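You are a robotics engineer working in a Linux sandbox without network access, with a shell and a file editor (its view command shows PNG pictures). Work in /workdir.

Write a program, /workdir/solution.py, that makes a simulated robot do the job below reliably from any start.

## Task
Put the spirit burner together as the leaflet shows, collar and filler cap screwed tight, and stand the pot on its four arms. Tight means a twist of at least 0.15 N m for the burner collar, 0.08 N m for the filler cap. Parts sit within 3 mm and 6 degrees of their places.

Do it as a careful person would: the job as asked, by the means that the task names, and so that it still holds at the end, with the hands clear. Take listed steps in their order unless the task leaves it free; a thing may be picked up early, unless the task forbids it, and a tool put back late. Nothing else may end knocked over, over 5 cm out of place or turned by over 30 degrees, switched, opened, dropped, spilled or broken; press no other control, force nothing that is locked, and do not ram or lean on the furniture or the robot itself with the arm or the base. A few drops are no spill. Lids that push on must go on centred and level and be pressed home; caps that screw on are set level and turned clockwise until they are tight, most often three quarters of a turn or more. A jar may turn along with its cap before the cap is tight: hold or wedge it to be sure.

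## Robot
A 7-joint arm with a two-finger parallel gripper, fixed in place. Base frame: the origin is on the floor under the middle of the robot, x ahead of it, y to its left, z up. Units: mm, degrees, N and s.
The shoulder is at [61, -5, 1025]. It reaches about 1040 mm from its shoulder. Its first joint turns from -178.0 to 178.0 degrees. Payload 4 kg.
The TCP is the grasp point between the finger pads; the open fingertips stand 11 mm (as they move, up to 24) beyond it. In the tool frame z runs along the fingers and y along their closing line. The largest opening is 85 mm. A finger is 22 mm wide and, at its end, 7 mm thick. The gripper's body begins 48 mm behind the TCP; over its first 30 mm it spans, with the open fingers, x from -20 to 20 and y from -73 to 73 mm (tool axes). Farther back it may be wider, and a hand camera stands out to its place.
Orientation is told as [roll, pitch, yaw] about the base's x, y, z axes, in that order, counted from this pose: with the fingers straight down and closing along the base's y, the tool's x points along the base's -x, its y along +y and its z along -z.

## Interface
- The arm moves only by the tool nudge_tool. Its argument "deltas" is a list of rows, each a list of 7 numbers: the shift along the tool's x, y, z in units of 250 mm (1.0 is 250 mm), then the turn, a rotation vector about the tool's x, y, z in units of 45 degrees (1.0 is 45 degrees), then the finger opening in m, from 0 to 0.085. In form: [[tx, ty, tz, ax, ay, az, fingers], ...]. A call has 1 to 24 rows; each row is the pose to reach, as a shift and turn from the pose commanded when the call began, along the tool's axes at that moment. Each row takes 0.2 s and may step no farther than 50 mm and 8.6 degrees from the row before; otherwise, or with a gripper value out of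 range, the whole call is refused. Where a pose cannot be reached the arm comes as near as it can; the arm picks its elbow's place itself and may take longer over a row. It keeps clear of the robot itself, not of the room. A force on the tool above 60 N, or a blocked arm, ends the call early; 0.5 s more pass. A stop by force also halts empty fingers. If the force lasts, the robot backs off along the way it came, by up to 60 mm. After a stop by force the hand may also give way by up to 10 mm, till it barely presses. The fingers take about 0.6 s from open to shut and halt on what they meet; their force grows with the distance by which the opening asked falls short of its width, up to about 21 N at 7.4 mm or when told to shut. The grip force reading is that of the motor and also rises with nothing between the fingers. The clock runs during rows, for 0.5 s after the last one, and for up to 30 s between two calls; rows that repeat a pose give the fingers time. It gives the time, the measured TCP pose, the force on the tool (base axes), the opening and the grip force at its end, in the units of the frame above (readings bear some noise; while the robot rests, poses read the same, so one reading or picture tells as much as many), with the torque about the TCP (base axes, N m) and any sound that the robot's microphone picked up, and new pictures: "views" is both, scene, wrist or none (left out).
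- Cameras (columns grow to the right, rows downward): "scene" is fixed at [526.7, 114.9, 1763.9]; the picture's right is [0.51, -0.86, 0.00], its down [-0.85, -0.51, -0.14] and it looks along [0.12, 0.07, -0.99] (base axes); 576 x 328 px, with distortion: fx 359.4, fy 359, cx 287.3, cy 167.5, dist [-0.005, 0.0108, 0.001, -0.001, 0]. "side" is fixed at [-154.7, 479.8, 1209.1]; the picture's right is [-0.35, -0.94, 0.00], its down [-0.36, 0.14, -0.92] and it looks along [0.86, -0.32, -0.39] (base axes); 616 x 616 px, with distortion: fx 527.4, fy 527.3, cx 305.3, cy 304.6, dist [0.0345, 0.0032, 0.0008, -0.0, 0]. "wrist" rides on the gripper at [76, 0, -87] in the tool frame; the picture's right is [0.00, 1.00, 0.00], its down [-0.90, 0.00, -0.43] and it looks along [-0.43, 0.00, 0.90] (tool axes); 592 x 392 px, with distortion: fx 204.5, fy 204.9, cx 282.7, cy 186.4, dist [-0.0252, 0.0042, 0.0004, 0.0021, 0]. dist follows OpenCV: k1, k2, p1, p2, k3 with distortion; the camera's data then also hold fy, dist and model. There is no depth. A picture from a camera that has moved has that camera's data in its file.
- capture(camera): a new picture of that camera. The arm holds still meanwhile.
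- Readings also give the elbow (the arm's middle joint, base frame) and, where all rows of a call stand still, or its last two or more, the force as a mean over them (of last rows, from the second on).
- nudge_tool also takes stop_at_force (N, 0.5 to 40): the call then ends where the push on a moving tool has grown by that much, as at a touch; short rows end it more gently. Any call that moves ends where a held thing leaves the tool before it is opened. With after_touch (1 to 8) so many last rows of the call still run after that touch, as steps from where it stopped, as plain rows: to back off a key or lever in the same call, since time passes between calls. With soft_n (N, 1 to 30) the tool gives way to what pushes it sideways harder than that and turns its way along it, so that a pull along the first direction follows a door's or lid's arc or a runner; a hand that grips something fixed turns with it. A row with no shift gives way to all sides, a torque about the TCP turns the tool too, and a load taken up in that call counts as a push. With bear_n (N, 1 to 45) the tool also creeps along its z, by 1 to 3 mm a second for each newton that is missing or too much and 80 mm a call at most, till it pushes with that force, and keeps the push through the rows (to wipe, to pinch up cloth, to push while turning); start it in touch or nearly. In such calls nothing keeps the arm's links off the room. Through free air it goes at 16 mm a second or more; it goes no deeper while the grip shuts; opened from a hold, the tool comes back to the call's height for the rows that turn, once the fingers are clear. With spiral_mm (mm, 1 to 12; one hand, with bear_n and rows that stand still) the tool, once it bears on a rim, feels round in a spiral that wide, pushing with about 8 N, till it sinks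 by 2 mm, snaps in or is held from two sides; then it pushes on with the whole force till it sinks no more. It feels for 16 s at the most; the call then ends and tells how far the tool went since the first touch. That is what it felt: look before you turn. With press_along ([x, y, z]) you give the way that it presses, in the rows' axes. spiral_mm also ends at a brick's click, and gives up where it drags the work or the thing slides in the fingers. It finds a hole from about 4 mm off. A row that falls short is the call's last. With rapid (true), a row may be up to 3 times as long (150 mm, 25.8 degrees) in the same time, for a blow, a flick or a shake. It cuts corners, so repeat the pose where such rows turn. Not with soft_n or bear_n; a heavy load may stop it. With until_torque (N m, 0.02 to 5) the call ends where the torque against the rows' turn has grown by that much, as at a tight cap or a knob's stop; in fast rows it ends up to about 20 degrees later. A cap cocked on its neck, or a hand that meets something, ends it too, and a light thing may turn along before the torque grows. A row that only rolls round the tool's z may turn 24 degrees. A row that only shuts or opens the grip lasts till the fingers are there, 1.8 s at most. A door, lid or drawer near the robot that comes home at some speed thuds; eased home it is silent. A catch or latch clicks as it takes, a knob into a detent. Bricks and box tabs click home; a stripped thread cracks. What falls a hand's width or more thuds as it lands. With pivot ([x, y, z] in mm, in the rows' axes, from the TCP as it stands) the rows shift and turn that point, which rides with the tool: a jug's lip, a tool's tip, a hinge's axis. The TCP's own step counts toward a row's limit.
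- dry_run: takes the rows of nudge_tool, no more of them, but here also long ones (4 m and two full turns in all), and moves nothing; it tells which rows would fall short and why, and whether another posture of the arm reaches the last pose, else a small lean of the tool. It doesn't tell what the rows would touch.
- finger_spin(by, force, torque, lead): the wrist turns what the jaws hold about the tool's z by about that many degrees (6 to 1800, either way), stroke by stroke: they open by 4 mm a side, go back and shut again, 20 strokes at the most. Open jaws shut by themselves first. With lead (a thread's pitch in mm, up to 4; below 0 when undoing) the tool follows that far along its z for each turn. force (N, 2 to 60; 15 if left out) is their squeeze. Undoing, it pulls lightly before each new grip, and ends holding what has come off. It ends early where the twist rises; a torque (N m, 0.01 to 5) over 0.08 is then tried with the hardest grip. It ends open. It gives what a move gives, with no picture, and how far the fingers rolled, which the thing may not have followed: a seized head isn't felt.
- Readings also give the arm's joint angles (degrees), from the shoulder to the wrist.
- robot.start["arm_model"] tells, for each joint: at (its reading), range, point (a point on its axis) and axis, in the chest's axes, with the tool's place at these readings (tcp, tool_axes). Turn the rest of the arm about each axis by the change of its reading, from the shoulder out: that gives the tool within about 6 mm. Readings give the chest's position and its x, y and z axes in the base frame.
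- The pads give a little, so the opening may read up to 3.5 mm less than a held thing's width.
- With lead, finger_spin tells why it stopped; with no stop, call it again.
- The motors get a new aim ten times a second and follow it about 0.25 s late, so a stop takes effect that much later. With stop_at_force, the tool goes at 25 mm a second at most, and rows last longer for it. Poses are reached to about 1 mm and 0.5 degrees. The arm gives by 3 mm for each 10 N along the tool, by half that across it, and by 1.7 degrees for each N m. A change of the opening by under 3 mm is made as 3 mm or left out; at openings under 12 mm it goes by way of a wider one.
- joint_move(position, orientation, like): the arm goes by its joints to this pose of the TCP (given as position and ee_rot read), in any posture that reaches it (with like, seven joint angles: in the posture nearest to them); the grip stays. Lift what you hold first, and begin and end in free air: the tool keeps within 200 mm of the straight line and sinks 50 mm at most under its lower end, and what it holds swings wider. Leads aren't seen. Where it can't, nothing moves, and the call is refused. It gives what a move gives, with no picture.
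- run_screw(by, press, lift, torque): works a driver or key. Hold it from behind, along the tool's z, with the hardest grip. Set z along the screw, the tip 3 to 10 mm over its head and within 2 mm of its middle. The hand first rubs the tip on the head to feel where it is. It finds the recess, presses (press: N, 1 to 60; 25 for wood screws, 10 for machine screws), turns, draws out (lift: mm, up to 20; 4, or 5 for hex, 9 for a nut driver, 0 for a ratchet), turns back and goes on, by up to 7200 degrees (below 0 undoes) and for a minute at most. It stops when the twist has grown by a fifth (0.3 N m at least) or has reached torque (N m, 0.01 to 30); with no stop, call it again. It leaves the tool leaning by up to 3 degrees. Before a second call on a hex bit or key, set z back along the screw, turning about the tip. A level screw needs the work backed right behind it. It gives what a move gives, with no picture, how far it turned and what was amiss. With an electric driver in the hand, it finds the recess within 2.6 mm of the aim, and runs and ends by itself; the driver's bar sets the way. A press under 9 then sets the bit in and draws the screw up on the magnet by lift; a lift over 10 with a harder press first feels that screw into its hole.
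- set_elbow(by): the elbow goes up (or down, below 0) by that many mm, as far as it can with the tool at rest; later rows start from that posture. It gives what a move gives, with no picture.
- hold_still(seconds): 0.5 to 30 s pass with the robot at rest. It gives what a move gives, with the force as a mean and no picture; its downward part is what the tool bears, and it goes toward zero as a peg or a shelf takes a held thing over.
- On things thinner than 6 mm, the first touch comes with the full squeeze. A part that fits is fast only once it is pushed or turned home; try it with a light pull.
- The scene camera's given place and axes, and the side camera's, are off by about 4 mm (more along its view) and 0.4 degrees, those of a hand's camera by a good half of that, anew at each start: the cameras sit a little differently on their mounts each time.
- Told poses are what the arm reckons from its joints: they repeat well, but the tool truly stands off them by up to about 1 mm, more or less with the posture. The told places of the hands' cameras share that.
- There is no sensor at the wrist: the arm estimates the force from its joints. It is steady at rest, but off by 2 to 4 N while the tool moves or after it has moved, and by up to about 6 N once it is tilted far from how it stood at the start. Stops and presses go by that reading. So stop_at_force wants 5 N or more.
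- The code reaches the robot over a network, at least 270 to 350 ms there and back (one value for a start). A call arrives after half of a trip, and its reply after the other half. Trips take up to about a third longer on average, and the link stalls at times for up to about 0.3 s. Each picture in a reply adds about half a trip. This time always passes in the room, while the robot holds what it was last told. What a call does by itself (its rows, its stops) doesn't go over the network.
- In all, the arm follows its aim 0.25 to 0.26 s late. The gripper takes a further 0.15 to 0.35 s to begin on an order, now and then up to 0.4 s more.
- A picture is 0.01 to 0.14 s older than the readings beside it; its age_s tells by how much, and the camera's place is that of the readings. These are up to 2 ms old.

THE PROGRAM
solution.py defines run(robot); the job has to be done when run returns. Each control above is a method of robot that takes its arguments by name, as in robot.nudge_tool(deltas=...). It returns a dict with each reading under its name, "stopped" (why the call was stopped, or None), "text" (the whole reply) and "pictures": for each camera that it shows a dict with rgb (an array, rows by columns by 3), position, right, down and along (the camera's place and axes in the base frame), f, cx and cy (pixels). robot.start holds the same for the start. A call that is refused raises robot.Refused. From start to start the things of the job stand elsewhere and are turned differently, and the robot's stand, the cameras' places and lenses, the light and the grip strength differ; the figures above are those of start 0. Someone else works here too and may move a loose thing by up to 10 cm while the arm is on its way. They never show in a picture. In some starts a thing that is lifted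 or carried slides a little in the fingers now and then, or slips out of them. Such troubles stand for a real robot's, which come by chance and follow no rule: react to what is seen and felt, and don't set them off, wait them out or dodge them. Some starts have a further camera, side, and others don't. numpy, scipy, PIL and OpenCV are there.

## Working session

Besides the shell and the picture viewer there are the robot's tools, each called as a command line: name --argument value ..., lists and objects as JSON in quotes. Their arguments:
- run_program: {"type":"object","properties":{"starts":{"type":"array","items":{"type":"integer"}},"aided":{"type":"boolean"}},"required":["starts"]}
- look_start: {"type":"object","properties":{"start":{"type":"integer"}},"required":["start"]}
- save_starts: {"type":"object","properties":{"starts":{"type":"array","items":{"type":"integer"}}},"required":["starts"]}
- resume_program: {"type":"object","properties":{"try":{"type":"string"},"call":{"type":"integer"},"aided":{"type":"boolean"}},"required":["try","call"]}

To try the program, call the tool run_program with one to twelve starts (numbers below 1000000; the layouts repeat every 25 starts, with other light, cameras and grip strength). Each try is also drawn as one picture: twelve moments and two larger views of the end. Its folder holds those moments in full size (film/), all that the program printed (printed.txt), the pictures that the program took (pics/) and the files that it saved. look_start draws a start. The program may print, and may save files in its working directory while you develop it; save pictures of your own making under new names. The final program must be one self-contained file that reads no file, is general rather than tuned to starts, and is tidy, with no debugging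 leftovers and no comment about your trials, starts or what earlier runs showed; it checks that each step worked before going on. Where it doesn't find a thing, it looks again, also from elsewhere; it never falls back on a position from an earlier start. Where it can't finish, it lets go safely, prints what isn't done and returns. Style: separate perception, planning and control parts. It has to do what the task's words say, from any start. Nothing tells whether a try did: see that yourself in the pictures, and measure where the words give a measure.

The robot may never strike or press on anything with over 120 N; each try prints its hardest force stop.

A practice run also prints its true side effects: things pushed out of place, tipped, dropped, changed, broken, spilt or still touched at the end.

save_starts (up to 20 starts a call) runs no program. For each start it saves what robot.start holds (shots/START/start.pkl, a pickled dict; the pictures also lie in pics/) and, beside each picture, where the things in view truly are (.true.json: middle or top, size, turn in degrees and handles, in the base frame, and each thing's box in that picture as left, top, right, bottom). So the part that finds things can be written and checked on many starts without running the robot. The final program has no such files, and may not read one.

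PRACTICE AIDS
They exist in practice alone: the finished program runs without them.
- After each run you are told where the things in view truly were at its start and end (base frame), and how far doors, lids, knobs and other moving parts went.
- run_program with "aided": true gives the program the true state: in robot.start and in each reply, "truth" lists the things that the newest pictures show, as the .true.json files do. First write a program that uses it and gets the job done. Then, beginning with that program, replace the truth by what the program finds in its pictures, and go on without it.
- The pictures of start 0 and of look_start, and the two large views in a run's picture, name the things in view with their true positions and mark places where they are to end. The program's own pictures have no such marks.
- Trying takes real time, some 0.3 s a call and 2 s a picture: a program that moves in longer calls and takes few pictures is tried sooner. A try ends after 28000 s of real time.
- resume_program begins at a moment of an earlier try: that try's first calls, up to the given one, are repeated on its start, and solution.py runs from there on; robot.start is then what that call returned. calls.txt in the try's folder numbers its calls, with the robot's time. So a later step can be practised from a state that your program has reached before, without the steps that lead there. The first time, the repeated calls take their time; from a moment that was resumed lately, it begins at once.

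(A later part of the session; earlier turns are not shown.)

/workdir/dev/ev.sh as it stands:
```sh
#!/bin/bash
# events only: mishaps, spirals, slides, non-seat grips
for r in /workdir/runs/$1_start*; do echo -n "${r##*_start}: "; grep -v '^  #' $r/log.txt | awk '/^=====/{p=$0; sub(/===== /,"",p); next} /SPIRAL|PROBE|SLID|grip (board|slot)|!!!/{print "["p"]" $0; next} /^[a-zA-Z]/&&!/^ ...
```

```bash
cd /workdir; cat src/5_planning.py src/7_control.py
```

```text
# ======================================================================================
# Planning
# ======================================================================================

DOWN = np.diag([1.0, -1, -1])
MOST_ROLL = 162
MOST_LEAN = 60
LEAST_REACH, MOST_REACH = 270, 731
STEP, CARRY_STEP = 45, 18
LIFT = 30
HOVER = 13
SAG = 8
PITCHES = [*np.arange(-180, -20, 7.5), *range(-20, 21, 2), *np.arange(22.5, 180, 7.5)]
POSTURE_LEEWAY = (100, 75, 102, 80, 95, 120, 360)
REGRIP_COST = 4
STROKE = 100
# The board's surroundings are not known. For bands of height over the board: how far beyond its edge the hand may go.
LEEWAY = ((-np.inf, 68, 26), (68, 195, 40), (195, 285, 140))


def pointing_down(heading):
    """The tool's axes with the fingers straight down and the camera's side toward a heading."""
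    return turn(Z * heading) @ DOWN


def lean_and_heading(axes):
    lean = turn_between(-Z, axes[:, 2])
    return lean, bearing(turn(-lean) @ axes[:, 0])


def plain_roll(tool):
    """About what the last joint reads at a pose that does not lean."""
    return wrap(lean_and_heading(tool.R)[1] - bearing(tool.p - SHOULDER))


def to_wrist(tool):
    return tool.p - WRIST_LENGTH * tool.axis - SHOULDER


def strain(tool):
    """0 where the arm takes a pose with ease, more near its limits and infinite beyond them."""
    reach = to_wrist(tool)
    length, left = norm(reach), unit(np.cross(Z, reach))
    if not LEAST_REACH < length < MOST_REACH or norm(reach[:2]) < 150:
        return np.inf
    dip = np.arccos((length ** 2 + FOREARM ** 2 - UPPER_ARM ** 2) / (2 * length * FOREARM))
    forearm = turn(left * np.degrees(dip)) @ unit(reach)
    hinge = np.cross(forearm, tool.axis)
    sense = np.copysign(1, hinge @ left)
    hinge *= sense
    roll = np.degrees(np.arctan2(tool.R[:, 0] @ hinge, tool.R[:, 0] @ np.cross(tool.axis, hinge)))
    roll, bend = max(abs(roll), abs(plain_roll(tool))), angle_between(forearm, tool.axis)
    if roll > MOST_ROLL or bend > 110:
        return np.inf
    swing = angle_between(hinge, left)
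    excesses = (roll - 100) / 40, (length - 710) / 25, (bend - 95) / 15, (-sense * bend - 10) / 25, (swing - 45) / 30
    return sum(max(0, excess) for excess in excesses)


def plain_posture(tool):
    """About what the joints read at a pose when the elbow is up and neither shoulder nor wrist is turned over."""
    return np.array([bearing(to_wrist(tool)), 45, 0, 80, 0, 50, plain_roll(tool)])


def within_reach(tool):
    """The pose leaned outward as little as it takes to reach it."""
    outward = np.cross(unit(at_height(tool.p - SHOULDER, 0)), Z)
    leaned = (tool.turned(outward * lean, tool.p) for lean in range(0, 45, 2))
    return next((pose for pose in leaned if norm(to_wrist(pose)) < MOST_REACH - 6), tool)


def turning(start, goal):
    """The cost of rolling the wrist from one pose to another."""
    return abs(plain_roll(goal) - plain_roll(start)) / 200


def passage(start, goals, joint, step=STEP, swing=8):
    """Poses along straight lines through the goals, turning the way that keeps the last joint in range."""
    poses, roll = [], joint + wrap(plain_roll(start) - joint)
    for goal in goals:
        (lean, heading), (new_lean, new_heading) = lean_and_heading(start.R), lean_and_heading(goal.R)
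        change = wrap(new_heading - heading)
        if abs(change) > 20:
            change += 360 * round((plain_roll(goal) - roll - change) / 360)
        count = int(max(norm(goal.p - start.p) / step, np.hypot(change, 1.3 * norm(new_lean - lean)) / swing)) + 1
        for share in np.arange(1, count + 1) / count:
            axes = turn(lean + share * (new_lean - lean)) @ pointing_down(heading + share * change)
            poses.append(Pose(start.p + share * (goal.p - start.p), axes))
        start, roll = goal, roll + change + wrap(plain_roll(goal) - roll - change)
    return poses


def cheapest(options, appraise, patience=400):
    """The best of the options, pairs of a cost and an item. appraise gives an item's further cost and its result.

    Once one will do, only so many more are tried as patience allows.
    """
    least, best = np.inf, None
    for cost, item in sorted(options, key=lambda option: option[0]):
        patience -= least < np.inf
        if cost >= least or patience < 0:
            break
        further, result = appraise(item)
        if cost + further < least:
            least, best = cost + further, result
    return least, best


@functools.cache
def hand_points(opening):
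    """Points all over the hand, and how far each has to stay from the ground."""
    solids = (*fingers(opening).solids, *HAND_BODY)
    margins = [0.6] * 2 + [1.5] * 6 + [8] * (len(solids) - 8)
    points = [s.pose.to_outer(np.vstack([s.corners[:12], s.rims[0][::1 + int(np.sqrt(2 * margin))]]))
              for s, margin in zip(solids, margins)]
    tips = itertools.product((-PAD_HALF_WIDTH, PAD_HALF_WIDTH), (-opening / 2 - 4, opening / 2 + 4), [tip_reach(opening)])
    points[0] = np.vstack([points[0], list(tips)])
    return np.vstack(points), np.concatenate([np.full(len(p), margin) for p, margin in zip(points, margins)])


@functools.cache
def approaches(part):
    """The ways to come at a part: each a hold, the tool's pitch against its line and the tool's pose on the part."""
    found = []
    for hold in part.holds:
        for closing, pitch in itertools.product(hold.closings, PITCHES):
            way = turn(closing * pitch) @ -hold.line
            axes = np.transpose([np.cross(closing, way), closing, way])
            found.append((hold, pitch, Pose(hold.centre + way * (hold.depth - tip_reach(hold.width)), axes)))
    return found


@functools.cache
def bites(hold, pitch):
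    """Where the hold's centre may lie on the pads, with the tool pitched against its line; each with a cost."""
    line = np.linspace(-0.5, 0.5, 25) * hold.length

    def contact(side, depth, angle):
        back = depth + line * np.cos(np.radians(angle))
        inside = np.min([PAD_HALF_WIDTH - abs(side + line * np.sin(np.radians(angle))), back, PAD_LENGTH - back], axis=0)
        return np.clip(inside / 4, 0, 1).mean() * (inside.max() > 1.5)

    found = []
    for side, deeper in itertools.product((0, -3, 3, -6, 6, -9, 9), np.arange(-9, 9.1, 1.5)):
        share = contact(side, hold.depth + deeper, pitch) / contact(0, hold.depth, 0)
        if share > 0.15:
            cost = 3 * max(0, 1 - share) + (side / 8) ** 2 + abs(deeper) / 10
            found.append((cost, np.array([side, 0, tip_reach(hold.width) - hold.depth - deeper])))
    # A thin plate that lies flat can only be nipped with the pads' lowest corners.
    if hold.plate and 30 <= abs(pitch) <= 90:
        down = turn(Y * np.copysign(90 - abs(pitch), pitch)) @ Z
        corner = np.array([PAD_HALF_WIDTH * np.sign(round(down[0], 2)), 0, tip_reach(hold.width)])
        found.append((3, corner - 1.1 * down))
    return found


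def settings(part, axis, regrip=REGRIP_COST):
    """The tool's leans that set a part down, given its axis in the tool's frame. Each comes with a cost, which counts
    the further grips that it takes to stand the part up."""
    found = []
    for lean in np.arange(-50, 51, 2.5):
        tilt = angle_between(DOWN @ turn(Y * lean) @ axis, Z)
        steep = abs(lean) / 100 + max(0, abs(lean) - 42) / 8
        if tilt < 0.45 * part.tipping:
            found.append((steep + 4 * tilt / part.tipping, lean))
        elif 80 < tilt < 110:
            found.append((steep + regrip + abs(tilt - 92) / 15, lean))
        elif tilt > 170:
            found.append((steep + 2 * regrip + (180 - tilt) / 15, lean))
    return sorted(found)[:5]


@dataclass
class Grip:
    """A part in the hand: its pose in the tool's frame, and whether it goes to its seat, a slot or the board so."""
    part: Thing
    held: Pose
    width: float
    opening: float
    goal: str
    slid: float = 0

    @property
    def stand_off(self):
        """The tool's step back that takes the fingertips well clear of the part."""
        return Pose(Z * (self.held.to_outer(self.part.shape.solids[0].corners)[:, 2].min() - tip_reach(self.width) - 22))

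    @property
    def screwing(self):
        """Whether the part is one that screws on, and lies on the tool's axis."""
        return bool(self.part.torque) and self.held.tilt > 178 and norm(self.held.p[:2]) < 1.2


def probes(part, on_tank):
    """Where to try a part in turn, as offsets in its berth's frame, each with whether to feel round there. Bearing on
    a rim would swing an arm in the fingers or shove the light rack, so an arm is first just tried a little aside."""
    if not on_tank:
        return [(aside, False) for aside in (0 * X, 0.9 * Y, -0.9 * Y, 1.1 * X, 2.2 * X, -1.1 * X)]
    return [(X * aside, False) for aside in (0, 2.6, -2.6, 5) if part in ARMS] + [(0 * X, True)] * 3


def central_grip(part):
    """The plain grip from above."""
    hold = part.holds[0]
    return Grip(part, Pose(Z * (hold.centre[2] + tip_reach(hold.width) - hold.depth), DOWN), hold.width, hold.width + 12, "seat")


class Planner:
    """Chooses where to look from, how to grip, where to set down and which way to go."""

    def __init__(self, bench):
        self.bench = bench
        self.taken_from = collections.defaultdict(list)

    def trespass(self, points):
        beyond, heights = self.bench.beyond(points), points[:, 2] - self.bench.level
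        return sum(beyond[(heights > low) & (heights <= high)].max(initial=free) - free for low, high, free in LEEWAY) / 10

    def crowding(self, points, room, without=None):
        """0 where the points have that much room to all things, more as they come closer, infinite at a touch."""
        gaps = np.array([body.gap(points, room) for body in self.bench.bodies(without)])
        return np.inf if gaps.min() < 0.3 else 3 * ((1 - gaps / room) ** 2).sum()

    def hazard(self, tool, opening, room, without=None):
        points, margins = hand_points(round(opening))
        points = tool.to_outer(points)
        if (points[:, 2] - margins < self.bench.ground(points, 1)).any():
            return np.inf
        return self.crowding(points, room, without)

    def exposure(self, tool, opening, room, without=None):
        """All that speaks against a pose of the hand."""
        return self.trespass(tool.to_outer(hand_points(round(opening))[0])) + self.hazard(tool, opening, room, without)

    def route(self, start, goal, joint, opening, grip=None):
        """Poses from the start to the goal, no higher than it takes to keep clear."""
        def appraise(vias):
            poses, cost = passage(start, vias, joint, 18), 0
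            for tool in poses[:-1]:
                points = tool.to_outer(hand_points(round(opening))[0])
                if grip:
                    load = (tool @ grip.held).to_outer(grip.part.shape.skin)
                    points = np.vstack([points, load, load - Z * SAG])
                low = max(0, self.bench.level + 20 - points[:, 2].min()) / 5
                out_of_reach = not LEAST_REACH - 8 < norm(to_wrist(tool)) < MOST_REACH + 2
                cost += min(self.crowding(points, 22), 300) + (self.trespass(points) + low) / 3 + 100 * out_of_reach
            return cost, passage(start, vias, joint, CARRY_STEP if grip else STEP)

        board, options = self.bench.board.pose, [(0, [goal])]
        inner = np.r_[np.maximum(BOARD_HALF - 100, 0), 0]
        middle = board.to_outer(np.clip(board.to_inner((start.p + goal.p) / 2), -inner, inner))
        for level in {max(start.p[2], goal.p[2], self.bench.level + rise) for rise in (0, 90, 120, 150, 190, 230)}:
            up, over = (within_reach(Pose(at_height(end.p, level), end.R)) for end in (start, goal))
            turning_round = [within_reach(Pose(at_height(middle, level), end.R)) for end in (start, goal)]
            climb = (2 * level - start.p[2] - goal.p[2]) / 300
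            options += [(climb + 0.1, [up, over, goal]), (climb + 1, [up, *turning_round, over, goal])]
        return cheapest(options, appraise)[1]

    def vantage(self, start, point, size, eyes):
        """The best pose for seeing all within a size of a point from one of the eyes, pairs of a cost and a place."""
        outward = np.cross(unit(at_height(point - SHOULDER, 0)), Z)
        around = point + size * np.array([X, -X, Y, -Y, 0 * Z])
        options = []
        for heading, lean in itertools.product(range(0, 360, 30), (0, 15, 30)):
            axes = turn(outward * lean) @ pointing_down(heading)
            extra = lean / 40 + turning(start, Pose(point, axes))
            for cost, eye in eyes:
                x, y, z = (point - eye) @ axes @ CAMERA_MOUNT.R
                if abs(x) < 0.85 * z and 1.6 * size - 0.7 * z < y < 0.6 * z:
                    options.append((cost + extra, Pose(eye - axes @ CAMERA_MOUNT.p, axes)))

        def appraise(tool):
            cost = strain(tool)
            if cost < np.inf:
                eye = tool.to_outer(CAMERA_MOUNT.p)
                blockers = [Body(fingers(round(FULL_OPENING)), tool),
                            *[body for body in self.bench.bodies() if body.gap(around, 2) == 2]]
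                cost += 3 * np.any([body.hides(eye, around) for body in blockers], axis=0).mean()
                cost += self.exposure(tool, FULL_OPENING, 25)
            return cost, tool

        return cheapest(options, appraise)[1]

    def lookouts(self, start, body, count):
        """Poses that show a body from near by and from different sides."""
        point, size = body.middle, max(15, 0.6 * body.shape.radius)
        rays = [turn(Z * side) @ turn(Y * slant) @ Z for slant in (20, 36) for side in range(0, 360, 30)] + [Z]
        chosen, poses = [], []
        for _ in range(count):
            eyes = []
            for ray, rise in itertools.product(rays, (0, 40, 90)):
                apart = min([angle_between(ray, other) for other in chosen] or [20 + angle_between(ray, Z)])
                eyes.append((max(0, 55 - apart) / 15 + rise / 50, point + ray / ray[2] * (118 + 1.6 * size + rise)))
            tool = self.vantage(poses[-1] if poses else start, point, size, eyes)
            if tool is not None:
                poses.append(tool)
                chosen.append(unit(tool.to_outer(CAMERA_MOUNT.p) - point))
        return poses

    def stations(self, round_number):
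        """Two rows of poses that show the board and its edges from above, other ones in each round."""
        board = self.bench.board.pose
        if board.to_inner(SHOULDER)[1] > 0:
            board = board @ upright(0 * Z, 180)
        end, far, swing = ((230, 135, 0), (265, 170, 25), (200, 170, -25))[round_number % 3]
        row = np.linspace(-end, end, 4)
        eyes = [Pose(board.to_outer((x, y, 300)), pointing_down(board.yaw + 90 + angle))
                for xs, y, angle in ((row[::-1], far - 210, swing), (row, far, 0)) for x in xs]
        return [within_reach(eye @ Pose(-CAMERA_MOUNT.p)) for eye in eyes]

    def allot_arms(self):
        """The arms are all alike: shares them out among the free sockets so that the robot is strained least."""
        bench = self.bench
        parts = [part for part in ARMS if part in bench.loose]
        racked = [bench.loose[part] for part in parts if part in bench.stowed]

        @functools.cache
        def effort(part, body):
            ends = [bench.tank.pose @ part.seat] + [body.pose] * (body in racked)
            holds, steepest, count = (part.holds[:1], 20, 8) if body in racked else (part.holds[:2], 45, 1)
            costs = [abs(pitch) / 30 + sum(strain((end @ tool).shifted(Z * LIFT)) for end in ends)
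                     for hold, pitch, tool in approaches(part)
                     if hold in holds and abs(pitch) <= steepest and (body.pose @ tool).tilt > 130]
            return np.minimum(sorted(costs + [10])[:count], 10).mean()

        order = min(itertools.permutations(bench.loose[part] for part in parts), key=lambda bodies: sum(map(effort, parts, bodies)))
        bench.loose.update(zip(parts, order))
        bench.stowed = bench.stowed - set(ARMS) | {part for part in parts if bench.loose[part] in racked}

    def grip(self, start, part, body, tries=0):
        """The best grip on a part: one that takes it to its seat, else one that sets it down in a better way. The
        more tries it has had, the more it counts to get on."""
        options, regrip = [], REGRIP_COST * np.clip(tries, 1, 3)
        self.taken_from[part].append(body.pose)
        for hold, pitch, on_part in approaches(part):
            tool, axes = body.pose @ on_part, on_part.R.T
            lean = 180 - tool.tilt
            if lean > MOST_LEAN:
                continue
            cost = max(strain(tool), strain(tool.shifted(Z * LIFT))) + part.holds.index(hold) / 2 + lean / 50
            cost += turning(start, tool) + 4 * abs(tool.R[2, 1])
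            cost += self.trespass(tool.to_outer(hand_points(round(min(hold.width + 14, FULL_OPENING)))[0]))
            standing = body.pose.tilt < 5 and abs(pitch) <= 30
            slender = not part.tipping and abs(pitch) <= 50
            if hold.line[2] and (standing or slender):
                options.append((cost + abs(pitch) / 30 + bool(pitch and part.torque), (hold, pitch, axes, "seat")))
            if slender and part in ARMS and part not in self.bench.stowed:
                options.append((cost + abs(pitch) / 30 + regrip, (hold, pitch, axes, "slot")))
            for further, _ in settings(part, axes[:, 2], regrip)[:1]:
                options.append((cost + regrip + further, (hold, pitch, axes, "board")))
        return cheapest(options, lambda option: self.appraise_grip(part, body, *option), 60)[1]

    def appraise_grip(self, part, body, hold, pitch, axes, goal):
        """The cost and the grip for the best place of the part on the pads, with the tool turned as given."""
        def appraise(option):
            place, spare = option
            grip = Grip(part, Pose(place - axes @ hold.centre, axes), hold.width, min(hold.width + spare, FULL_OPENING), goal)
            tool = body.pose @ grip.held.inverse()
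            for opening, back in ((grip.width, 0), (grip.width + 6, 0), *[(grip.opening, back) for back in (0, 12, 30)]):
                points, margins = hand_points(round(opening))
                points = tool.to_outer(points - Z * back)
                if (points[:, 2] - margins < self.bench.ground(points, 1)).any():
                    return np.inf, None
                if opening > grip.width and body.gap(points, 2) < 2:
                    return np.inf, None
            return max(self.hazard(tool.shifted(tool.axis * -back), grip.opening, 6, part) for back in (0, 15, 35)), grip

        options = [(bite_cost + spare_cost, (place, spare)) for bite_cost, place in bites(hold, pitch)
                   for spare_cost, spare in ((0, 14), (0.6, 8)) if not (goal == "seat" and place[0] and part.torque)]
        cost, grip = cheapest(options, appraise, 12)
        if grip and goal != "board":
            berths = [self.bench.seat(part)] if goal == "seat" else self.bench.free_slots(part)
            docking = self.docking(body.pose @ grip.held.inverse(), grip, berths, patience=0)[0]
            cost += docking if part.keyed or docking == np.inf else 0
        return cost, grip

    def docking(self, start, grip, berths, patience=72):
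        """The cost of the best of the berths for a gripped part, and that berth with the part turned the best way. For a
        part that screws on, that is where each stroke begins."""
        part, options = grip.part, []
        for berth, yaw in itertools.product(berths, [0] if part.keyed else range(0, 360, 5 if grip.screwing else 15)):
            berth = replace(berth, seat=berth.seat @ upright(0 * Z, yaw))
            tool = berth.host.pose @ berth.seat @ grip.held.inverse()
            options.append((turning(start, tool) / 2, (berth, tool)))

        def appraise(option):
            berth, tool = option
            poses = [tool.turned(-Z * angle, tool.p) for angle in (np.linspace(0, STROKE, 5) if grip.screwing else [0])]
            cost = max(map(strain, [*poses, tool.shifted(Z * (berth.entry + HOVER - berth.seat.p[2]))]))
            if cost < np.inf:
                cost += max(self.exposure(pose, grip.width + 12, 8, part) for pose in poses)
            return cost, berth

        return cheapest(options, appraise, patience)

    def resting(self, start, grip):
        """The tool's pose for setting a part down on a free spot of the board, as nearly upright as may be."""
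        part, bench = grip.part, self.bench
        places = bench.board.pose.to_outer(grid(*(BOARD_HALF - 45), 25).reshape(-1, 3))
        free = np.min([body.shape.distance(body.pose.to_inner(places + Z * 4)) for body in bench.bodies(part)], axis=0)
        costs = norm(places - start.p) / 400 + np.maximum(0, part.shape.radius + 55 - free) / 15
        costs += np.maximum(0, bench.beyond(places) + 90) / 50
        hand, margins = hand_points(round(grip.width))
        options = []
        for cost, lean in settings(part, grip.held.axis) or [(0, 0)]:
            leaning = Pose(R=DOWN @ turn(Y * lean))
            body = Body(part.shape, leaning @ grip.held)
            foot = body.corners[:, 2].min()
            lowest = min(foot, (leaning.to_outer(hand)[:, 2] - margins).min())
            leaning = leaning.shifted(-at_height(body.pose.to_outer(part.shape.heart), lowest))
            for index, heading in itertools.product(np.argsort(costs)[:30], range(0, 360, 30)):
                tool = upright(places[index], heading) @ leaning
                options.append((cost + (foot - lowest) / 5 + costs[index] + turning(start, tool), (tool, places[index])))

        def appraise(option):
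            tool, place = option
            body = Body(part.shape, tool @ grip.held)
            cost = max(strain(tool), strain(tool.shifted(Z * 60)))
            if cost < np.inf:
                cost += self.exposure(tool.shifted(Z), grip.opening, 20, part) + self.crowding(body.corners, 25, part)
            if cost < np.inf and body.pose.tilt > 60:
                side = bearing(body.pose.axis)
                next_grip = upright(place + Z * 32 + direction(side) * 18, side) @ Pose(R=turn(Y * 47) @ pointing_down(180))
                cost += min(6, strain(next_grip) + self.exposure(next_grip, grip.opening, 10, part))
                cost += 3 * sum(norm(body.pose.p - pose.p) < 50 and angle_between(body.pose.axis, pose.axis) < 40
                                for pose in self.taken_from[part])
            return cost, tool

        return cheapest(options, appraise)[1]
# ======================================================================================
# Control
# ======================================================================================


class Mishap(Exception):
    """A step went wrong in a way that a fresh look and another try may mend."""


class Arm:
    """Moves the tool through poses of the base frame and keeps the latest readings."""

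    def __init__(self, robot):
        self.robot = robot
        self.mount = Mount()
        self.reading = robot.start
        self.aim = self.tool
        self.opening = min(FULL_OPENING, self.width)

    @property
    def tool(self):
        angles = Rotation.from_euler("xyz", self.reading["ee_rot"], degrees=True)
        return Pose(self.reading["position"], angles.as_matrix() @ pointing_down(180))

    @property
    def width(self):
        return self.reading["gripper_width"]

    @property
    def force(self):
        return np.array(self.reading.get("mean force") or self.reading["ft_force"])

    @property
    def roll(self):
        return self.reading["joint angles"][6]

    @property
    def contorted(self):
        return (np.abs(self.reading["joint angles"] - plain_posture(self.tool)) > POSTURE_LEEWAY).any()

    @property
    def stopped(self):
        return self.reading.get("stopped") or ""

    def view(self):
        """The hand camera's picture of where the arm now stands."""
        pictures = self.reading.get("pictures") or {}
        picture = pictures.get("wrist") or self.robot.capture(camera="wrist")["pictures"]["wrist"]
        return View(picture, self.mount, self.tool, self.width)

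    def order(self, name, **arguments):
        try:
            self.reading = getattr(self.robot, name)(**arguments)
        except self.robot.Refused as refusal:
            raise Mishap(f"the robot refused: {refusal}") from None

    def rows(self, poses):
        steps = [self.aim.inverse() @ pose for pose in poses]
        return [[*map(float, np.r_[step.p / 250, turn_vector(step.R) / 45, self.opening / 1000])] for step in steps]

    def send(self, poses, look=False, **options):
        """Runs through the poses, one a row. Tells whether the tool got to the last one."""
        for first in range(0, len(poses), 24):
            batch = poses[first:first + 24]
            views = "wrist" if look and first + 24 >= len(poses) else "none"
            self.order("nudge_tool", deltas=self.rows(batch), views=views, **options)
            goal, tool = batch[-1], self.tool
            miss, twist = tool.p - goal.p, turn_vector(tool.R @ goal.R.T)
            # The readings scatter about the commanded pose, so a small miss moves the reckoning only a little.
            trust = 1 if self.reading["stopped"] or norm(miss) > 1.5 or norm(twist) > 1 else 0.25
            self.aim = Pose(goal.p + trust * miss, turn(trust * twist) @ goal.R)
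            if self.reading["stopped"] or norm(miss) > 5 or norm(twist) > 3:
                return False
        return True

    def move(self, *goals, step=STEP, look=False, **options):
        poses = passage(self.aim, goals, self.roll, step)
        return self.send(poses + poses[-1:], look, **options)

    def unwind(self, level, heading):
        """Rises to a level in free air and there goes over into the plain posture, facing a heading."""
        self.move(within_reach(Pose(at_height(self.aim.p, level), self.aim.R)), step=CARRY_STEP)
        for reach in (450, 520, 380):
            goal = Pose(at_height(SHOULDER + direction(heading) * reach, level), pointing_down(heading))
            with contextlib.suppress(Mishap):
                self.order("joint_move", position=goal.p.tolist(), orientation=[0, 0, float(wrap(heading - 180))],
                           like=plain_posture(goal).tolist())
                break
        self.aim = self.tool

    def set_opening(self, opening):
        self.opening = float(np.clip(opening, 0, FULL_OPENING))
        self.send([self.aim] * 3)

    def feel_down(self):
        """Bears down and feels round for a way in."""
        self.send([self.aim] * 3, bear_n=10, spiral_mm=4, press_along=[*map(float, -Z @ self.aim.R)])
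        self.aim = self.tool

    def spin(self, angle, torque):
        """Makes a stroke on a thread, clockwise or, below 0, back. Tells whether it met the torque."""
        self.order("finger_spin", by=angle, lead=float(np.copysign(THREAD_LEAD, angle)), torque=torque)
        self.aim, self.opening = self.tool, self.width
        return "twist" in self.stopped
```

```bash
cd /workdir; cat src/8_job.py; cat dev/hooks.py | head -80
```

```text
# ======================================================================================
# The job
# ======================================================================================


class Stuck(Exception):
    """The job cannot be finished."""


class Job:
    """Takes the parts in the leaflet's order: finds each, brings it to its seat and checks that it sits there."""

    def __init__(self, robot):
        self.arm, self.bench = Arm(robot), Bench()
        self.planner = Planner(self.bench)
        self.grip = None
        self.surveys = 0
        self.rejected = collections.defaultdict(list)
        self.tries = collections.Counter()
        self.done = set()

    # ---- Getting about and looking

    def travel(self, goal, look=False):
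        arm = self.arm
        for may_unwind in (True, True, False):
            poses = self.planner.route(arm.aim, goal, arm.roll, arm.opening, self.grip)
            arrived = arm.send(poses + poses[-1:], look)
            if arm.stopped:
                raise Mishap(arm.stopped)
            if may_unwind and arm.contorted:
                arm.unwind(self.bench.level + 340, bearing(self.bench.board.pose.p - SHOULDER))
            elif arrived:
                return
        raise Mishap("the arm fell short")

    def look_from(self, poses):
        self.arm.opening = FULL_OPENING
        views = []
        for pose in poses:
            try:
                self.travel(pose, look=True)
            except Mishap:
                if self.arm.stopped:
                    raise
            views.append(self.arm.view())
        return views

    def glance(self, place, heading):
        """A view from high up, for when nothing is yet known of the bench."""
        arm = self.arm
        goal = within_reach(Pose(place, pointing_down(heading)))
        level = max(arm.aim.p[2], place[2])
        if arm.contorted:
            arm.unwind(level, bearing(arm.aim.p - SHOULDER))
        above = [Pose(at_height(end.p, level), pointing_down(lean_and_heading(end.R)[1])) for end in (arm.aim, goal)]
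        arm.move(*map(within_reach, above), goal, look=True)
        return arm.view()

    def arrive(self):
        """Finds the tank and the board, and learns from the tank how the hand's camera sits."""
        arm, pictures = self.arm, self.arm.reading["pictures"]
        arm.opening, level = FULL_OPENING, arm.aim.p[2]
        fixed = [View(pictures[name]) for name in pictures if name != "wrist"]
        sweep = (self.glance(at_height(SHOULDER + direction(side) * reach, level), side)
                 for reach in (450, 620) for side in (0, 40, -40, 80, -80))
        for view in itertools.chain(fixed, [arm.view()], sweep):
            place = spot_tank(view)
            if place is not None:
                outward = bearing(place - SHOULDER)
                view = self.glance(place + Z * 290 - direction(outward) * 30, outward)
                place = spot_tank(view)
            if place is None:
                continue
            balance(view, place)
            views = [view] + [self.glance(place + Z * 200 + direction(outward + side) * 110, outward) for side in (90, -90)]
            views += [self.glance(place + Z * 90, outward + side) for side in (0, 90, -90)]
            tank = find_tank(place, views, arm.mount)
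            print('tank', tank.pose.p, tank.pose.yaw, edge_support(tank, views), arm.mount.pose.p)  # dev
            if edge_support(tank, views) > 0.55:
                self.bench.tank, self.bench.board = tank, find_board(views, tank)
                return
            arm.mount.pose = CAMERA_MOUNT
        raise Stuck("the tank was not found")

    def survey(self):
        TAG[0] = 'survey'  # dev
        views = self.look_from(self.planner.stations(self.surveys))
        self.surveys += 1
        self.follow_tank(nearest_views(views, self.bench.tank.middle), firmly=False)
        take_stock(views, self.bench, self.rejected)
        self.planner.allot_arms()
        dev_stock(self)  # dev

    def follow_tank(self, views, firmly=True):
        """Brings the tank's pose up to date, and tells whether it stood where it was thought to stand."""
        bench, tool = self.bench, self.arm.tool
        others = list(bench.things().values()) + ([Body(self.grip.part.shape, tool @ self.grip.held)] if self.grip else [])
        tank = track_tank(bench.tank.pose, views, others)
        support, change = edge_support(tank, views, others), bench.tank.pose.inverse() @ tank.pose
        print('   tank moved', tank.pose.p - bench.tank.pose.p, wrap(tank.pose.yaw - bench.tank.pose.yaw), support)  # dev
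        if support > 0.5:
            still = norm(change.p) < 3 and abs(change.yaw) < 3
            if firmly or not still:
                bench.tank.pose = tank.pose
            return still
        place, views = bench.tank.pose.p, []
        for side in (-40, 40):
            self.travel(within_reach(Pose(place + Z * 230, pointing_down(bearing(place - SHOULDER) + side))), look=True)
            views.append(self.arm.view())
        places = [found for found in map(spot_tank, views) if found is not None]
        tanks = [find_tank(at_height(found, bench.level), views) for found in places + [place]]
        bench.tank.pose = max(tanks, key=lambda body: edge_support(body, views)).pose
        if edge_support(bench.tank, views) < 0.35:
            raise Stuck("the tank is no longer to be seen")
        return False

    def locate(self, part):
        """The part as it lies now, seen from near by, and those views."""
        bench = self.bench
        for attempt in range(5):
            if part not in bench.things():
                self.survey()
            body = bench.things().get(part)
            if body is None:
                continue
            TAG[0] = 'locate ' + part.name  # dev
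            views, others = self.look_from(self.planner.lookouts(self.arm.aim, body, 3)), bench.bodies(part)
            if part in bench.stowed:
                body, share = fit_stowed(part, body.pose, views, others), 1
            elif bench.seated.pop(part, None):
                body, share = fit(body, views, FREE, others=others), 1
            else:
                body, share, _ = recognise(part, body.pose.to_outer(part.shape.heart), views, bench)
            support = edge_support(body, views, [bench.board, *others])
            dev_found(self, part, body, share, support)  # dev
            if share > 0.1 and min(support / 0.42, (share + support) / 0.95) > clarity(part, body) - 0.04 * attempt:
                bench.loose[part] = body
                return body, views
            self.rejected[part].append(bench.loose.pop(part, body).middle)
            bench.stowed.discard(part)
        raise Stuck(f"the {part.name} was not found")

    # ---- Taking and leaving

    def pick(self, part, body, views):
        arm, bench = self.arm, self.bench
        grip = self.planner.grip(arm.aim, part, body, self.tries[part])
        if grip is None:
            raise Mishap("there is no room to grip it")
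        print('   grip', grip.goal, grip.held.p, grip.held.tilt, grip.width, grip.opening)  # dev
        TAG[0] = 'pick ' + part.name  # dev
        arm.opening = grip.opening
        self.travel(within_reach(body.pose @ grip.held.inverse() @ grip.stand_off), look=True)
        others, last, unloaded = [bench.board, *bench.bodies(part)], [arm.view()], arm.force[2]
        still = fit(Body(part.shape, body.pose), last, (2, 2, FIXED, FIXED, FIXED, FIXED), (3, 2), others)
        print('   still', still.pose.p - body.pose.p, edge_support(still, last, others))  # dev
        if edge_support(still, last, others) < 0.3 * clarity(part, body):
            raise Mishap("it is no longer there")
        fit(body, views + last, (2, 2, FIXED, FIXED, FIXED, FIXED), (2, 2), others)
        tool = body.pose @ grip.held.inverse()
        if not arm.move(tool, step=5, stop_at_force=8) and norm(arm.aim.p - tool.p) > 3:
            raise Mishap("the fingers met something")
        # To get a flat thing the fingertips have to feel for the ground.
        if not arm.stopped and body.corners[:, 2].max() < bench.ground(body.middle) + 6.5:
            arm.move(tool.shifted(-Z * 9), step=1, stop_at_force=6)
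        if arm.stopped:
            arm.move(arm.aim.shifted(Z * 0.8))
        grip.held = grip.held.shifted(arm.tool.to_inner(tool.p) * (1, 0, 1))
        arm.set_opening(0)
        if abs(arm.width - grip.width + 0.5) > min(3 + grip.width / 25, 0.7 * grip.width):
            self.rejected[part].append(body.middle)
            raise Mishap("the fingers did not close on it")
        grip.width, self.grip = arm.width, grip
        self.lift(last, unloaded)

    def lift(self, views, unloaded):
        """Lifts the part just gripped, and puts it back if the tank or its holder comes up with it. The views and the
        force unloaded are from just before the grip."""
        arm, bench, part = self.arm, self.bench, self.grip.part
        holder, start = bench.holder(part), arm.aim
        del bench.loose[part]
        bench.stowed.discard(part)
        TAG[0] = 'lift ' + part.name  # dev
        arm.move(start.shifted(Z * LIFT), step=10, look=holder is not None)
        if arm.stopped:
            raise Mishap(arm.stopped)
        heavy = bench.over_tank((start @ self.grip.held).p) and arm.force[2] < unloaded - 6
        if holder: print('   holder', still_shown(holder, views), still_shown(holder, [arm.view()]))  # dev
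        if heavy or holder and still_shown(holder, [arm.view()]) < still_shown(holder, views) / 2:
            arm.move(start, step=3)
            if heavy and part.torque:
                bench.seated[part] = part.seat
            self.let_go()
            raise Mishap("what it stands in came up with it")

    def holds(self):
        return self.grip is not None and self.arm.width > self.grip.width - min(3, self.grip.width / 2)

    def check_grip(self):
        """Looks whether the part still lies in the fingers as it did, and takes note if it has slid."""
        if not self.holds():
            raise Mishap("it slipped out of the fingers")
        grip, view = self.grip, self.arm.view()
        drop = slide(grip.part.shape, grip.held, view)
        if drop: print('   SLID', drop)  # dev
        grip.held, grip.slid = grip.held.shifted(-Z * drop @ view.tool.R), grip.slid + drop
        dev_hand(self)  # dev

    def let_go(self):
        """Opens the fingers and draws them off what they held."""
        arm, grip = self.arm, self.grip
        arm.set_opening(max(arm.width, grip.width + 10))
        self.grip = None
        arm.move(within_reach(arm.aim @ grip.stand_off), step=10)

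    def follow_host(self, host):
        """Checks the part in the hand and the tank or holder under it. Tells whether that stood where it was thought to."""
        self.check_grip()
        if host is self.bench.tank:
            return self.follow_tank([self.arm.view()])
        before = host.pose
        fit(host, [self.arm.view()], STANDING, others=[Body(self.grip.part.shape, self.arm.tool @ self.grip.held)])
        return norm(host.pose.p - before.p) < 3

    def dock(self, berths):
        """Lowers the part in the hand into one of the berths, searching for the way in if it stands on a rim."""
        arm, grip = self.arm, self.grip
        berth = self.planner.docking(arm.aim, grip, berths)[1]
        if berth is None:
            raise Mishap("its place cannot be reached so")
        depth, on_tank = berth.seat.p[2] + THREAD_DEPTH * bool(grip.part.torque), berth.host is self.bench.tank

        def tool_at(aside, level):
            return berth.host.pose @ Pose(at_height(berth.seat.to_outer(aside), level), berth.seat.R) @ grip.held.inverse()

        def height():
            return berth.host.pose.to_inner((arm.tool @ grip.held).p)[2]

        TAG[0] = 'dock ' + grip.part.name  # dev
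        for aside, feel in probes(grip.part, on_tank):
            for _ in range(3):
                self.travel(tool_at(aside, berth.entry + HOVER), look=True)
                if self.follow_host(berth.host):
                    break
            arm.move(tool_at(aside, berth.entry + 5), step=3, stop_at_force=7)
            if not arm.stopped:
                arm.move(tool_at(aside, depth - 2.5 - grip.slid), step=1.5, stop_at_force=7)
            print('   PROBE' if aside.any() else '   down', aside, berth.host.pose.to_inner((arm.tool @ grip.held).p) - at_height(berth.seat.p, depth))  # dev
            if feel and self.holds() and height() > berth.rim - 2:
                arm.feel_down()
                print('   SPIRAL', berth.host.pose.to_inner((arm.tool @ grip.held).p) - at_height(berth.seat.p, depth))  # dev
            if height() < berth.entry - (3 if on_tank else 12) or not self.holds():
                return
            arm.move(arm.aim.shifted(Z * max(6, berth.entry + HOVER - height())), step=5)
        raise Mishap("it did not go down into its place")

    def lay_down(self):
        """Puts the part in the hand on a free spot of the board."""
        arm = self.arm
        TAG[0] = 'rest ' + self.grip.part.name  # dev
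        tool = self.planner.resting(arm.aim, self.grip)
        if tool is None:
            raise Stuck(f"there is no room to set the {self.grip.part.name} down")
        self.travel(tool.shifted(Z * 25), look=True)
        self.check_grip()
        if arm.move(tool.shifted(Z * 6), step=3, stop_at_force=8):
            arm.move(tool.shifted(-Z * 0.3), step=1.2, stop_at_force=7)
        if not self.holds():
            raise Mishap("it slipped out of the fingers")

    def put_aside(self, slots):
        """Leaves the part in the hand in one of the slots, or else on the board."""
        part = self.grip.part
        if self.planner.docking(self.arm.aim, self.grip, slots)[1]:
            self.dock(slots)
            self.bench.stowed.add(part)
        else:
            self.lay_down()
        self.bench.loose[part] = Body(part.shape, self.arm.tool @ self.grip.held)
        self.let_go()

    def free_hand(self):
        """After a mishap: gets the hand empty and up from the bench."""
        arm, bench = self.arm, self.bench
        if self.grip and (self.grip.part in bench.seated or not self.holds()):
            self.let_go()
        elif not self.grip and arm.opening == 0:
            arm.set_opening(arm.width + 14)
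        rise = np.clip(bench.level + 130 - arm.aim.p[2], 0, 60)
        arm.move(within_reach(arm.aim.shifted(rise * (Z if self.grip else -arm.aim.axis))), step=10)
        if self.grip:
            self.put_aside([])

    # ---- Putting together

    def take_hold(self, part):
        """Brings the open fingers from above round a part that stands on its thread."""
        arm, grip = self.arm, central_grip(part)
        berth = self.planner.docking(arm.aim, grip, [self.bench.seat(part)])[1]
        if berth is None:
            raise Stuck(f"the {part.name} cannot be reached from above")
        on_tank = (berth.seat @ grip.held.inverse()).shifted(Z * THREAD_DEPTH)
        arm.opening = grip.opening
        self.travel(within_reach(self.bench.tank.pose @ on_tank @ grip.stand_off), look=True)
        if not self.follow_tank([arm.view()]) or not arm.move(self.bench.tank.pose @ on_tank, step=5, stop_at_force=8):
            raise Mishap("the fingers did not get round it")
        self.grip = grip

    def screw(self, part, loosen):
        """Turns a part that stands on its thread, stroke by stroke, and tells whether it got tight."""
        arm = self.arm
        TAG[0] = 'screw ' + part.name  # dev
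        if self.grip and not self.grip.screwing:
            self.let_go()
        if not self.grip:
            self.take_hold(part)
        start = arm.aim
        for _ in range(2 * loosen):
            arm.set_opening(self.grip.opening)
            arm.move(start.turned(-Z * STROKE, start.p))
            arm.spin(-STROKE, 2 * part.torque)
        for stroke in range(16):
            if stroke or loosen:
                arm.opening = max(arm.opening, self.grip.width + 10)
                arm.move(start.shifted(-Z * min(THREAD_DEPTH, THREAD_LEAD * stroke * STROKE / 360)))
            if arm.spin(STROKE, part.torque):
                print('   tight after', stroke + 1)  # dev
                return True
        return False

    def inspect(self, part):
        """Looks from two sides whether a part sits on its seat. If not, notes where it is instead."""
        bench = self.bench
        TAG[0] = 'check ' + part.name  # dev
        bench.seated[part] = part.seat
        views = self.look_from(self.planner.lookouts(self.arm.aim, bench.things()[part], 2))
        self.follow_tank(views)
        body, shift, angle, support = off_seat(part, views, bench)
        there = is_there(part, body, views, bench.bodies(part))
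        print('   SITS', shift @ bench.tank.pose.R, angle, support, there)  # dev
        if there and norm(shift) < 2.8 and angle < 5.5:
            return True
        print(f"{part.name}: it does not sit in its place")
        if there and support > 0.55 and (norm(shift[:2]) < 5 or not part.torque):
            bench.seated[part] = bench.tank.pose.inverse() @ body.pose
        else:
            bench.loose[part] = Body(part.shape, bench.tank.pose @ bench.seated.pop(part))
        return False

    def advance(self, part):
        """Takes a part to its seat, or as far toward it as one grip allows."""
        bench = self.bench
        caught = bool(part.torque) and part in bench.seated
        if not caught:
            self.pick(part, *self.locate(part))
            if self.grip.goal != "seat":
                self.put_aside(bench.free_slots(part) if self.grip.goal == "slot" else [])
                return
            self.dock([bench.seat(part)])
        bench.seated[part] = part.seat
        fast = not part.torque or (caught or self.holds()) and self.screw(part, loosen=caught)
        if self.grip:
            self.let_go()
        if self.inspect(part) and fast:
            self.done.add(part)

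    def recover(self, part):
        """After a mishap: empties the hand and takes stock anew. A lost part may have fallen into its place."""
        self.free_hand()
        if part not in self.bench.loose and self.inspect(part) and not part.torque:
            self.done.add(part)
        self.survey()

    def next_part(self):
        """The leaflet's next part. An arm that lies about goes before those in the rack, unless it proves hard."""
        left = [part for part in PARTS if part not in self.done]
        if left[0] not in ARMS:
            return left[0]
        return min((part for part in left if part in ARMS),
                   key=lambda part: 4.5 if part in self.bench.stowed else self.tries[part])

    def assemble(self):
        in_order = True
        while len(self.done) < len(PARTS):
            if in_order:
                part = self.next_part()
            self.tries[part] += 1
            if self.tries[part] > 12:
                raise Stuck(f"the {part.name} could not be put in its place")
            print('=====', part.name)  # dev
            try:
                if in_order:
                    self.advance(part)
                else:
                    self.recover(part)
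                    in_order = True
            except Mishap as mishap:
                print(f"{part.name}: {mishap}")
                in_order = False

    def withdraw(self):
        """Leaves whatever the hand holds on the board and lifts the hand clear."""
        arm = self.arm
        with contextlib.suppress(Mishap, Stuck):
            if self.grip:
                self.free_hand()
        with contextlib.suppress(Mishap):
            if self.grip:
                arm.move(arm.aim.shifted(-Z * 200), step=5, stop_at_force=8)
                self.let_go()
            arm.move(within_reach(arm.aim.shifted(Z * 100)), step=20)


def run(robot):
    job = Job(robot)
    try:
        job.arrive()
        job.survey()
        job.assemble()
        print("The burner is together and the pot stands on it.")
    except (Stuck, Mishap) as reason:
        print(f"Stopped: {reason}. Not done:", ", ".join(part.name for part in PARTS if part not in job.done))
    job.withdraw()


# ---- dev hooks
import pickle as _pk, time as _time
LOG=[]; TAG=['']; TRUTH={}
_f=open('log.txt','a'); _t0=_time.time()
np.set_printoptions(precision=2,suppress=True,linewidth=200)
def print(*a): _f.write(' '.join(f'{x:.2f}' if isinstance(x,float) else str(x) for x in a)+'\n'); _f.flush()
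_known=('time_s','position','ee_rot','ft_force','mean force','moment','gripper_width','grip_force','joint angles','elbow',"joints allow a turn about the tool's z of",'chest position','chest axes')
class Spy:
    def __init__(s,r): s._r=r; s.start=r.start; s.Refused=r.Refused; s.n=0; s.last=r.start; s.note('start',r.start,{})
    def note(s,name,r,k):
        if 'position' in r: s.last=r
        for t in r.get('truth') or []:
            if t['name']!='pot arm' and 'tilt' in t: TRUTH[t['name']]=t
        arms=[t for t in r.get('truth') or [] if t['name']=='pot arm']
        if arms: TRUTH['arms']=arms
        if r.get('pictures'): LOG.append((TAG[0],dict(s.last,pictures=r['pictures'],truth=r.get('truth'),n=s.n)))
        if 'position' in r:
            o={a:b for a,b in k.items() if a not in('deltas','views')}
            print(f"  #{s.n} {r['time_s']:.0f}s",name[:5],len(k.get('deltas',[])),o or '',r['position'],r['ee_rot'],'F',r.get('mean force') or r['ft_force'],r['moment'],'w',r['gripper_width'],r['grip_force'],np.round(r['joint angles']).astype(int).tolist(),'STOP '+r['stopped'] if r['stopped'] else '',f'pic{len(LOG)-1}' if r.get('pictures') else '',*[l for l in r['text'].split('\n') if l.split(':')[0] not in _known and l not in('done','')and l!=r['stopped']])
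        else: print(f'  #{s.n}',name,f'pic{len(LOG)-1}' if r.get('pictures') else r['text'][:300])
    def __getattr__(s,name):
        def f(**k):
            r=getattr(s._r,name)(**k); s.n+=1; s.note(name,r,k); return r
        return f
def dev_truth(part,body):
    ts=TRUTH.get('arms',[]) if part in ARMS else [TRUTH[k] for k in [{'pot':'one cup pot'}.get(part.name,part.name)] if k in TRUTH]
    return min(ts,key=lambda t:norm(body.middle-t['centre'])) if ts else None
def dev_err(part,body):
    t=dev_truth(part,body)
    return f"at {body.middle.round(1)} tilt {body.pose.tilt:.0f}" if t is None else f"err {(body.middle-t['centre']).round(1)} tilt {body.pose.tilt:.0f}/{t['tilt']}"+(' !!!' if norm(body.middle-t['centre'])>6 else '')
def dev_stock(job):
    print('   stock:',' | '.join(th.name.split()[-1]+' '+dev_err(th,b) for th,b in job.bench.loose.items() if '!' in dev_err(th,b) or not TRUTH),'MISSING',[p.name for p in PARTS if p not in job.bench.loose and p not in job.bench.seated])
def dev_found(job,part,body,share,support): print('   FOUND',part.name,dev_err(part,body),float(share),float(support))
def dev_hand(job):
    b=Body(job.grip.part.shape,job.arm.tool@job.grip.held)
    if TRUTH: print('   hand truth',dev_err(job.grip.part,b))
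_run=run
def run(robot):
    try: _run(Spy(robot))
    except Exception:
        import traceback; print(traceback.format_exc()); raise
    finally: print('real',round(_time.time()-_t0)); _pk.dump(LOG,open('log.pkl','wb'))
```

```bash
cd /workdir; grep -n -B8 -A3 'robot refused' runs/026_start213/log.txt | sed -E "s/\[(-?[0-9]+, ){6}-?[0-9]+\]//" | cut -c1-260; echo; dev/ev.sh 026 6000 | grep '^220' | cut -c1700-; echo; ls runs/026_start218; grep -c . runs/026_start218/log.txt; grep -A14 '===== fibre' runs/026_start218/log.txt | grep -v '^  #'; grep SITS runs/026_start218/log.txt
```

```text
484-   grip seat [ 0.  0. 77.] 180.00 4 18
485-  #329 1177s nudge 14  [670.4, 58.3, 850.6] [0.0, -3.6, -135.5] F [1.0, -2.0, 0.3] [0.39, 0.15, 0.07] w 17.60 0.10   pic154
486-   still [ 0.03  0.4  -0.  ] 0.91
487-  #330 1180s nudge 8 {'stop_at_force': 8} [669.1, 56.6, 818.4] [0.1, -3.6, -135.5] F [1.1, -0.4, 0.4] [0.21, 0.17, 0.12] w 17.60 0.00   
488-  #331 1182s nudge 3  [669.3, 56.6, 818.9] [0.0, -3.3, -135.5] F [0.41, -0.82, 0.61] [0.32, 0.05, 0.03] w 4.00 20.10   
489-  #332 1184s nudge 5  [669.2, 56.3, 848.6] [0.0, -3.3, -135.5] F [0.3, -0.5, -0.5] [0.05, 0.01, -0.1] w 0.00 18.60   pic155
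490-   holder 0.84 0.79
491-  #333 1185s nudge 10  [669.0, 56.3, 849.1] [0.0, -3.3, -135.5] F [0.4, -0.9, -0.5] [0.12, 0.06, -0.07] w 0.00 19.50  STOP stopped in row 1: the held thing left the tool; the commanded pose is now the measured one 
492:pot arm 2: the robot refused: row 1 steps farther than a row can; nothing moved
493-===== pot arm 2
494-  #334 1187s nudge 3  [669.2, 56.4, 848.8] [0.0, -3.3, -135.5] F [-0.27, -1.75, -0.43] [0.26, -0.1, 0.0] w 14.00 0.00   
495-  #335 1189s nudge 5  [670.3, 57.6, 881.7] [0.0, -3.3, -135.5] F [0.2, -2.2, -0.8] [0.29, 0.0, -0.14] w 14.00 0.10   

 72;wind guard: it is no longer there;DROP pot arm 1 12 24 [79.39 20.79 113.26];pot arm 1: dropped;pot arm 1: it does not sit in its place;LIES pot arm 1 [84.61 -6.19 31.3] 19 err [-.2 -.7 -.9] tilt 18/19;DROP pot 12 21 [24.05 6.68 136.18];pot: dropped;pot: it does not sit in its place;LIES pot [149.19 15.27 21.3] 93 err [-.1 -1.3 1.] tilt 95/93;[pot] FOUND pot err [-.1 -3.7 7.4] tilt 93/93 !!! .74 .45;[pot] grip board [-14.32 . 18.34] 120.00 61 75;real 4255;

calls.txt
film
film.png
log.pkl
log.txt
pics
printed.txt
solution.py
536
===== fibre seal
   FOUND fibre seal err [-0.1  0.7  0.1] tilt 0/0 0.76 0.93
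   grip seat [ 3.42  0.   26.06] 168.00 21 35
   still [-0.57  0.08  0.  ] 0.93
   SITS [ 1.72  1.83 -3.28] 2.74 0.28 False
   SITS [-0.06 -0.12  0.11] 0.61 0.78 True
   SITS [ 0.25 -0.6  -0.23] 0.51 0.88 True
   SITS [0.2  0.18 0.85] 1.73 0.34 False
   SITS [ 0.04 -0.03 -0.18] 0.99 0.75 True
   SITS [-0.1   0.54  0.51] 0.10 0.94 True
   SITS [-0.06  0.2  -0.49] 0.80 0.87 True
   SITS [ 1.44 -1.86 -0.13] 5.70 0.27 False
   SITS [-0.15  0.5   0.25] 0.39 0.92 True
   SITS [-0.86 -0.19 -0.69] 3.39 0.26 False
   SITS [ 0.08  0.48 -0.26] 0.26 0.73 True
   SITS [-0.37 -0.87 -0.39] 2.10 0.83 True
   SITS [ 0.75 -0.58 -0.55] 2.30 0.85 True
   SITS [ 0.75  0.64 -0.52] 2.18 0.83 True
   SITS [-0.86  0.73 -0.74] 2.22 0.82 True
   SITS [-0.51  0.22 -0.47] 0.68 0.83 True
```

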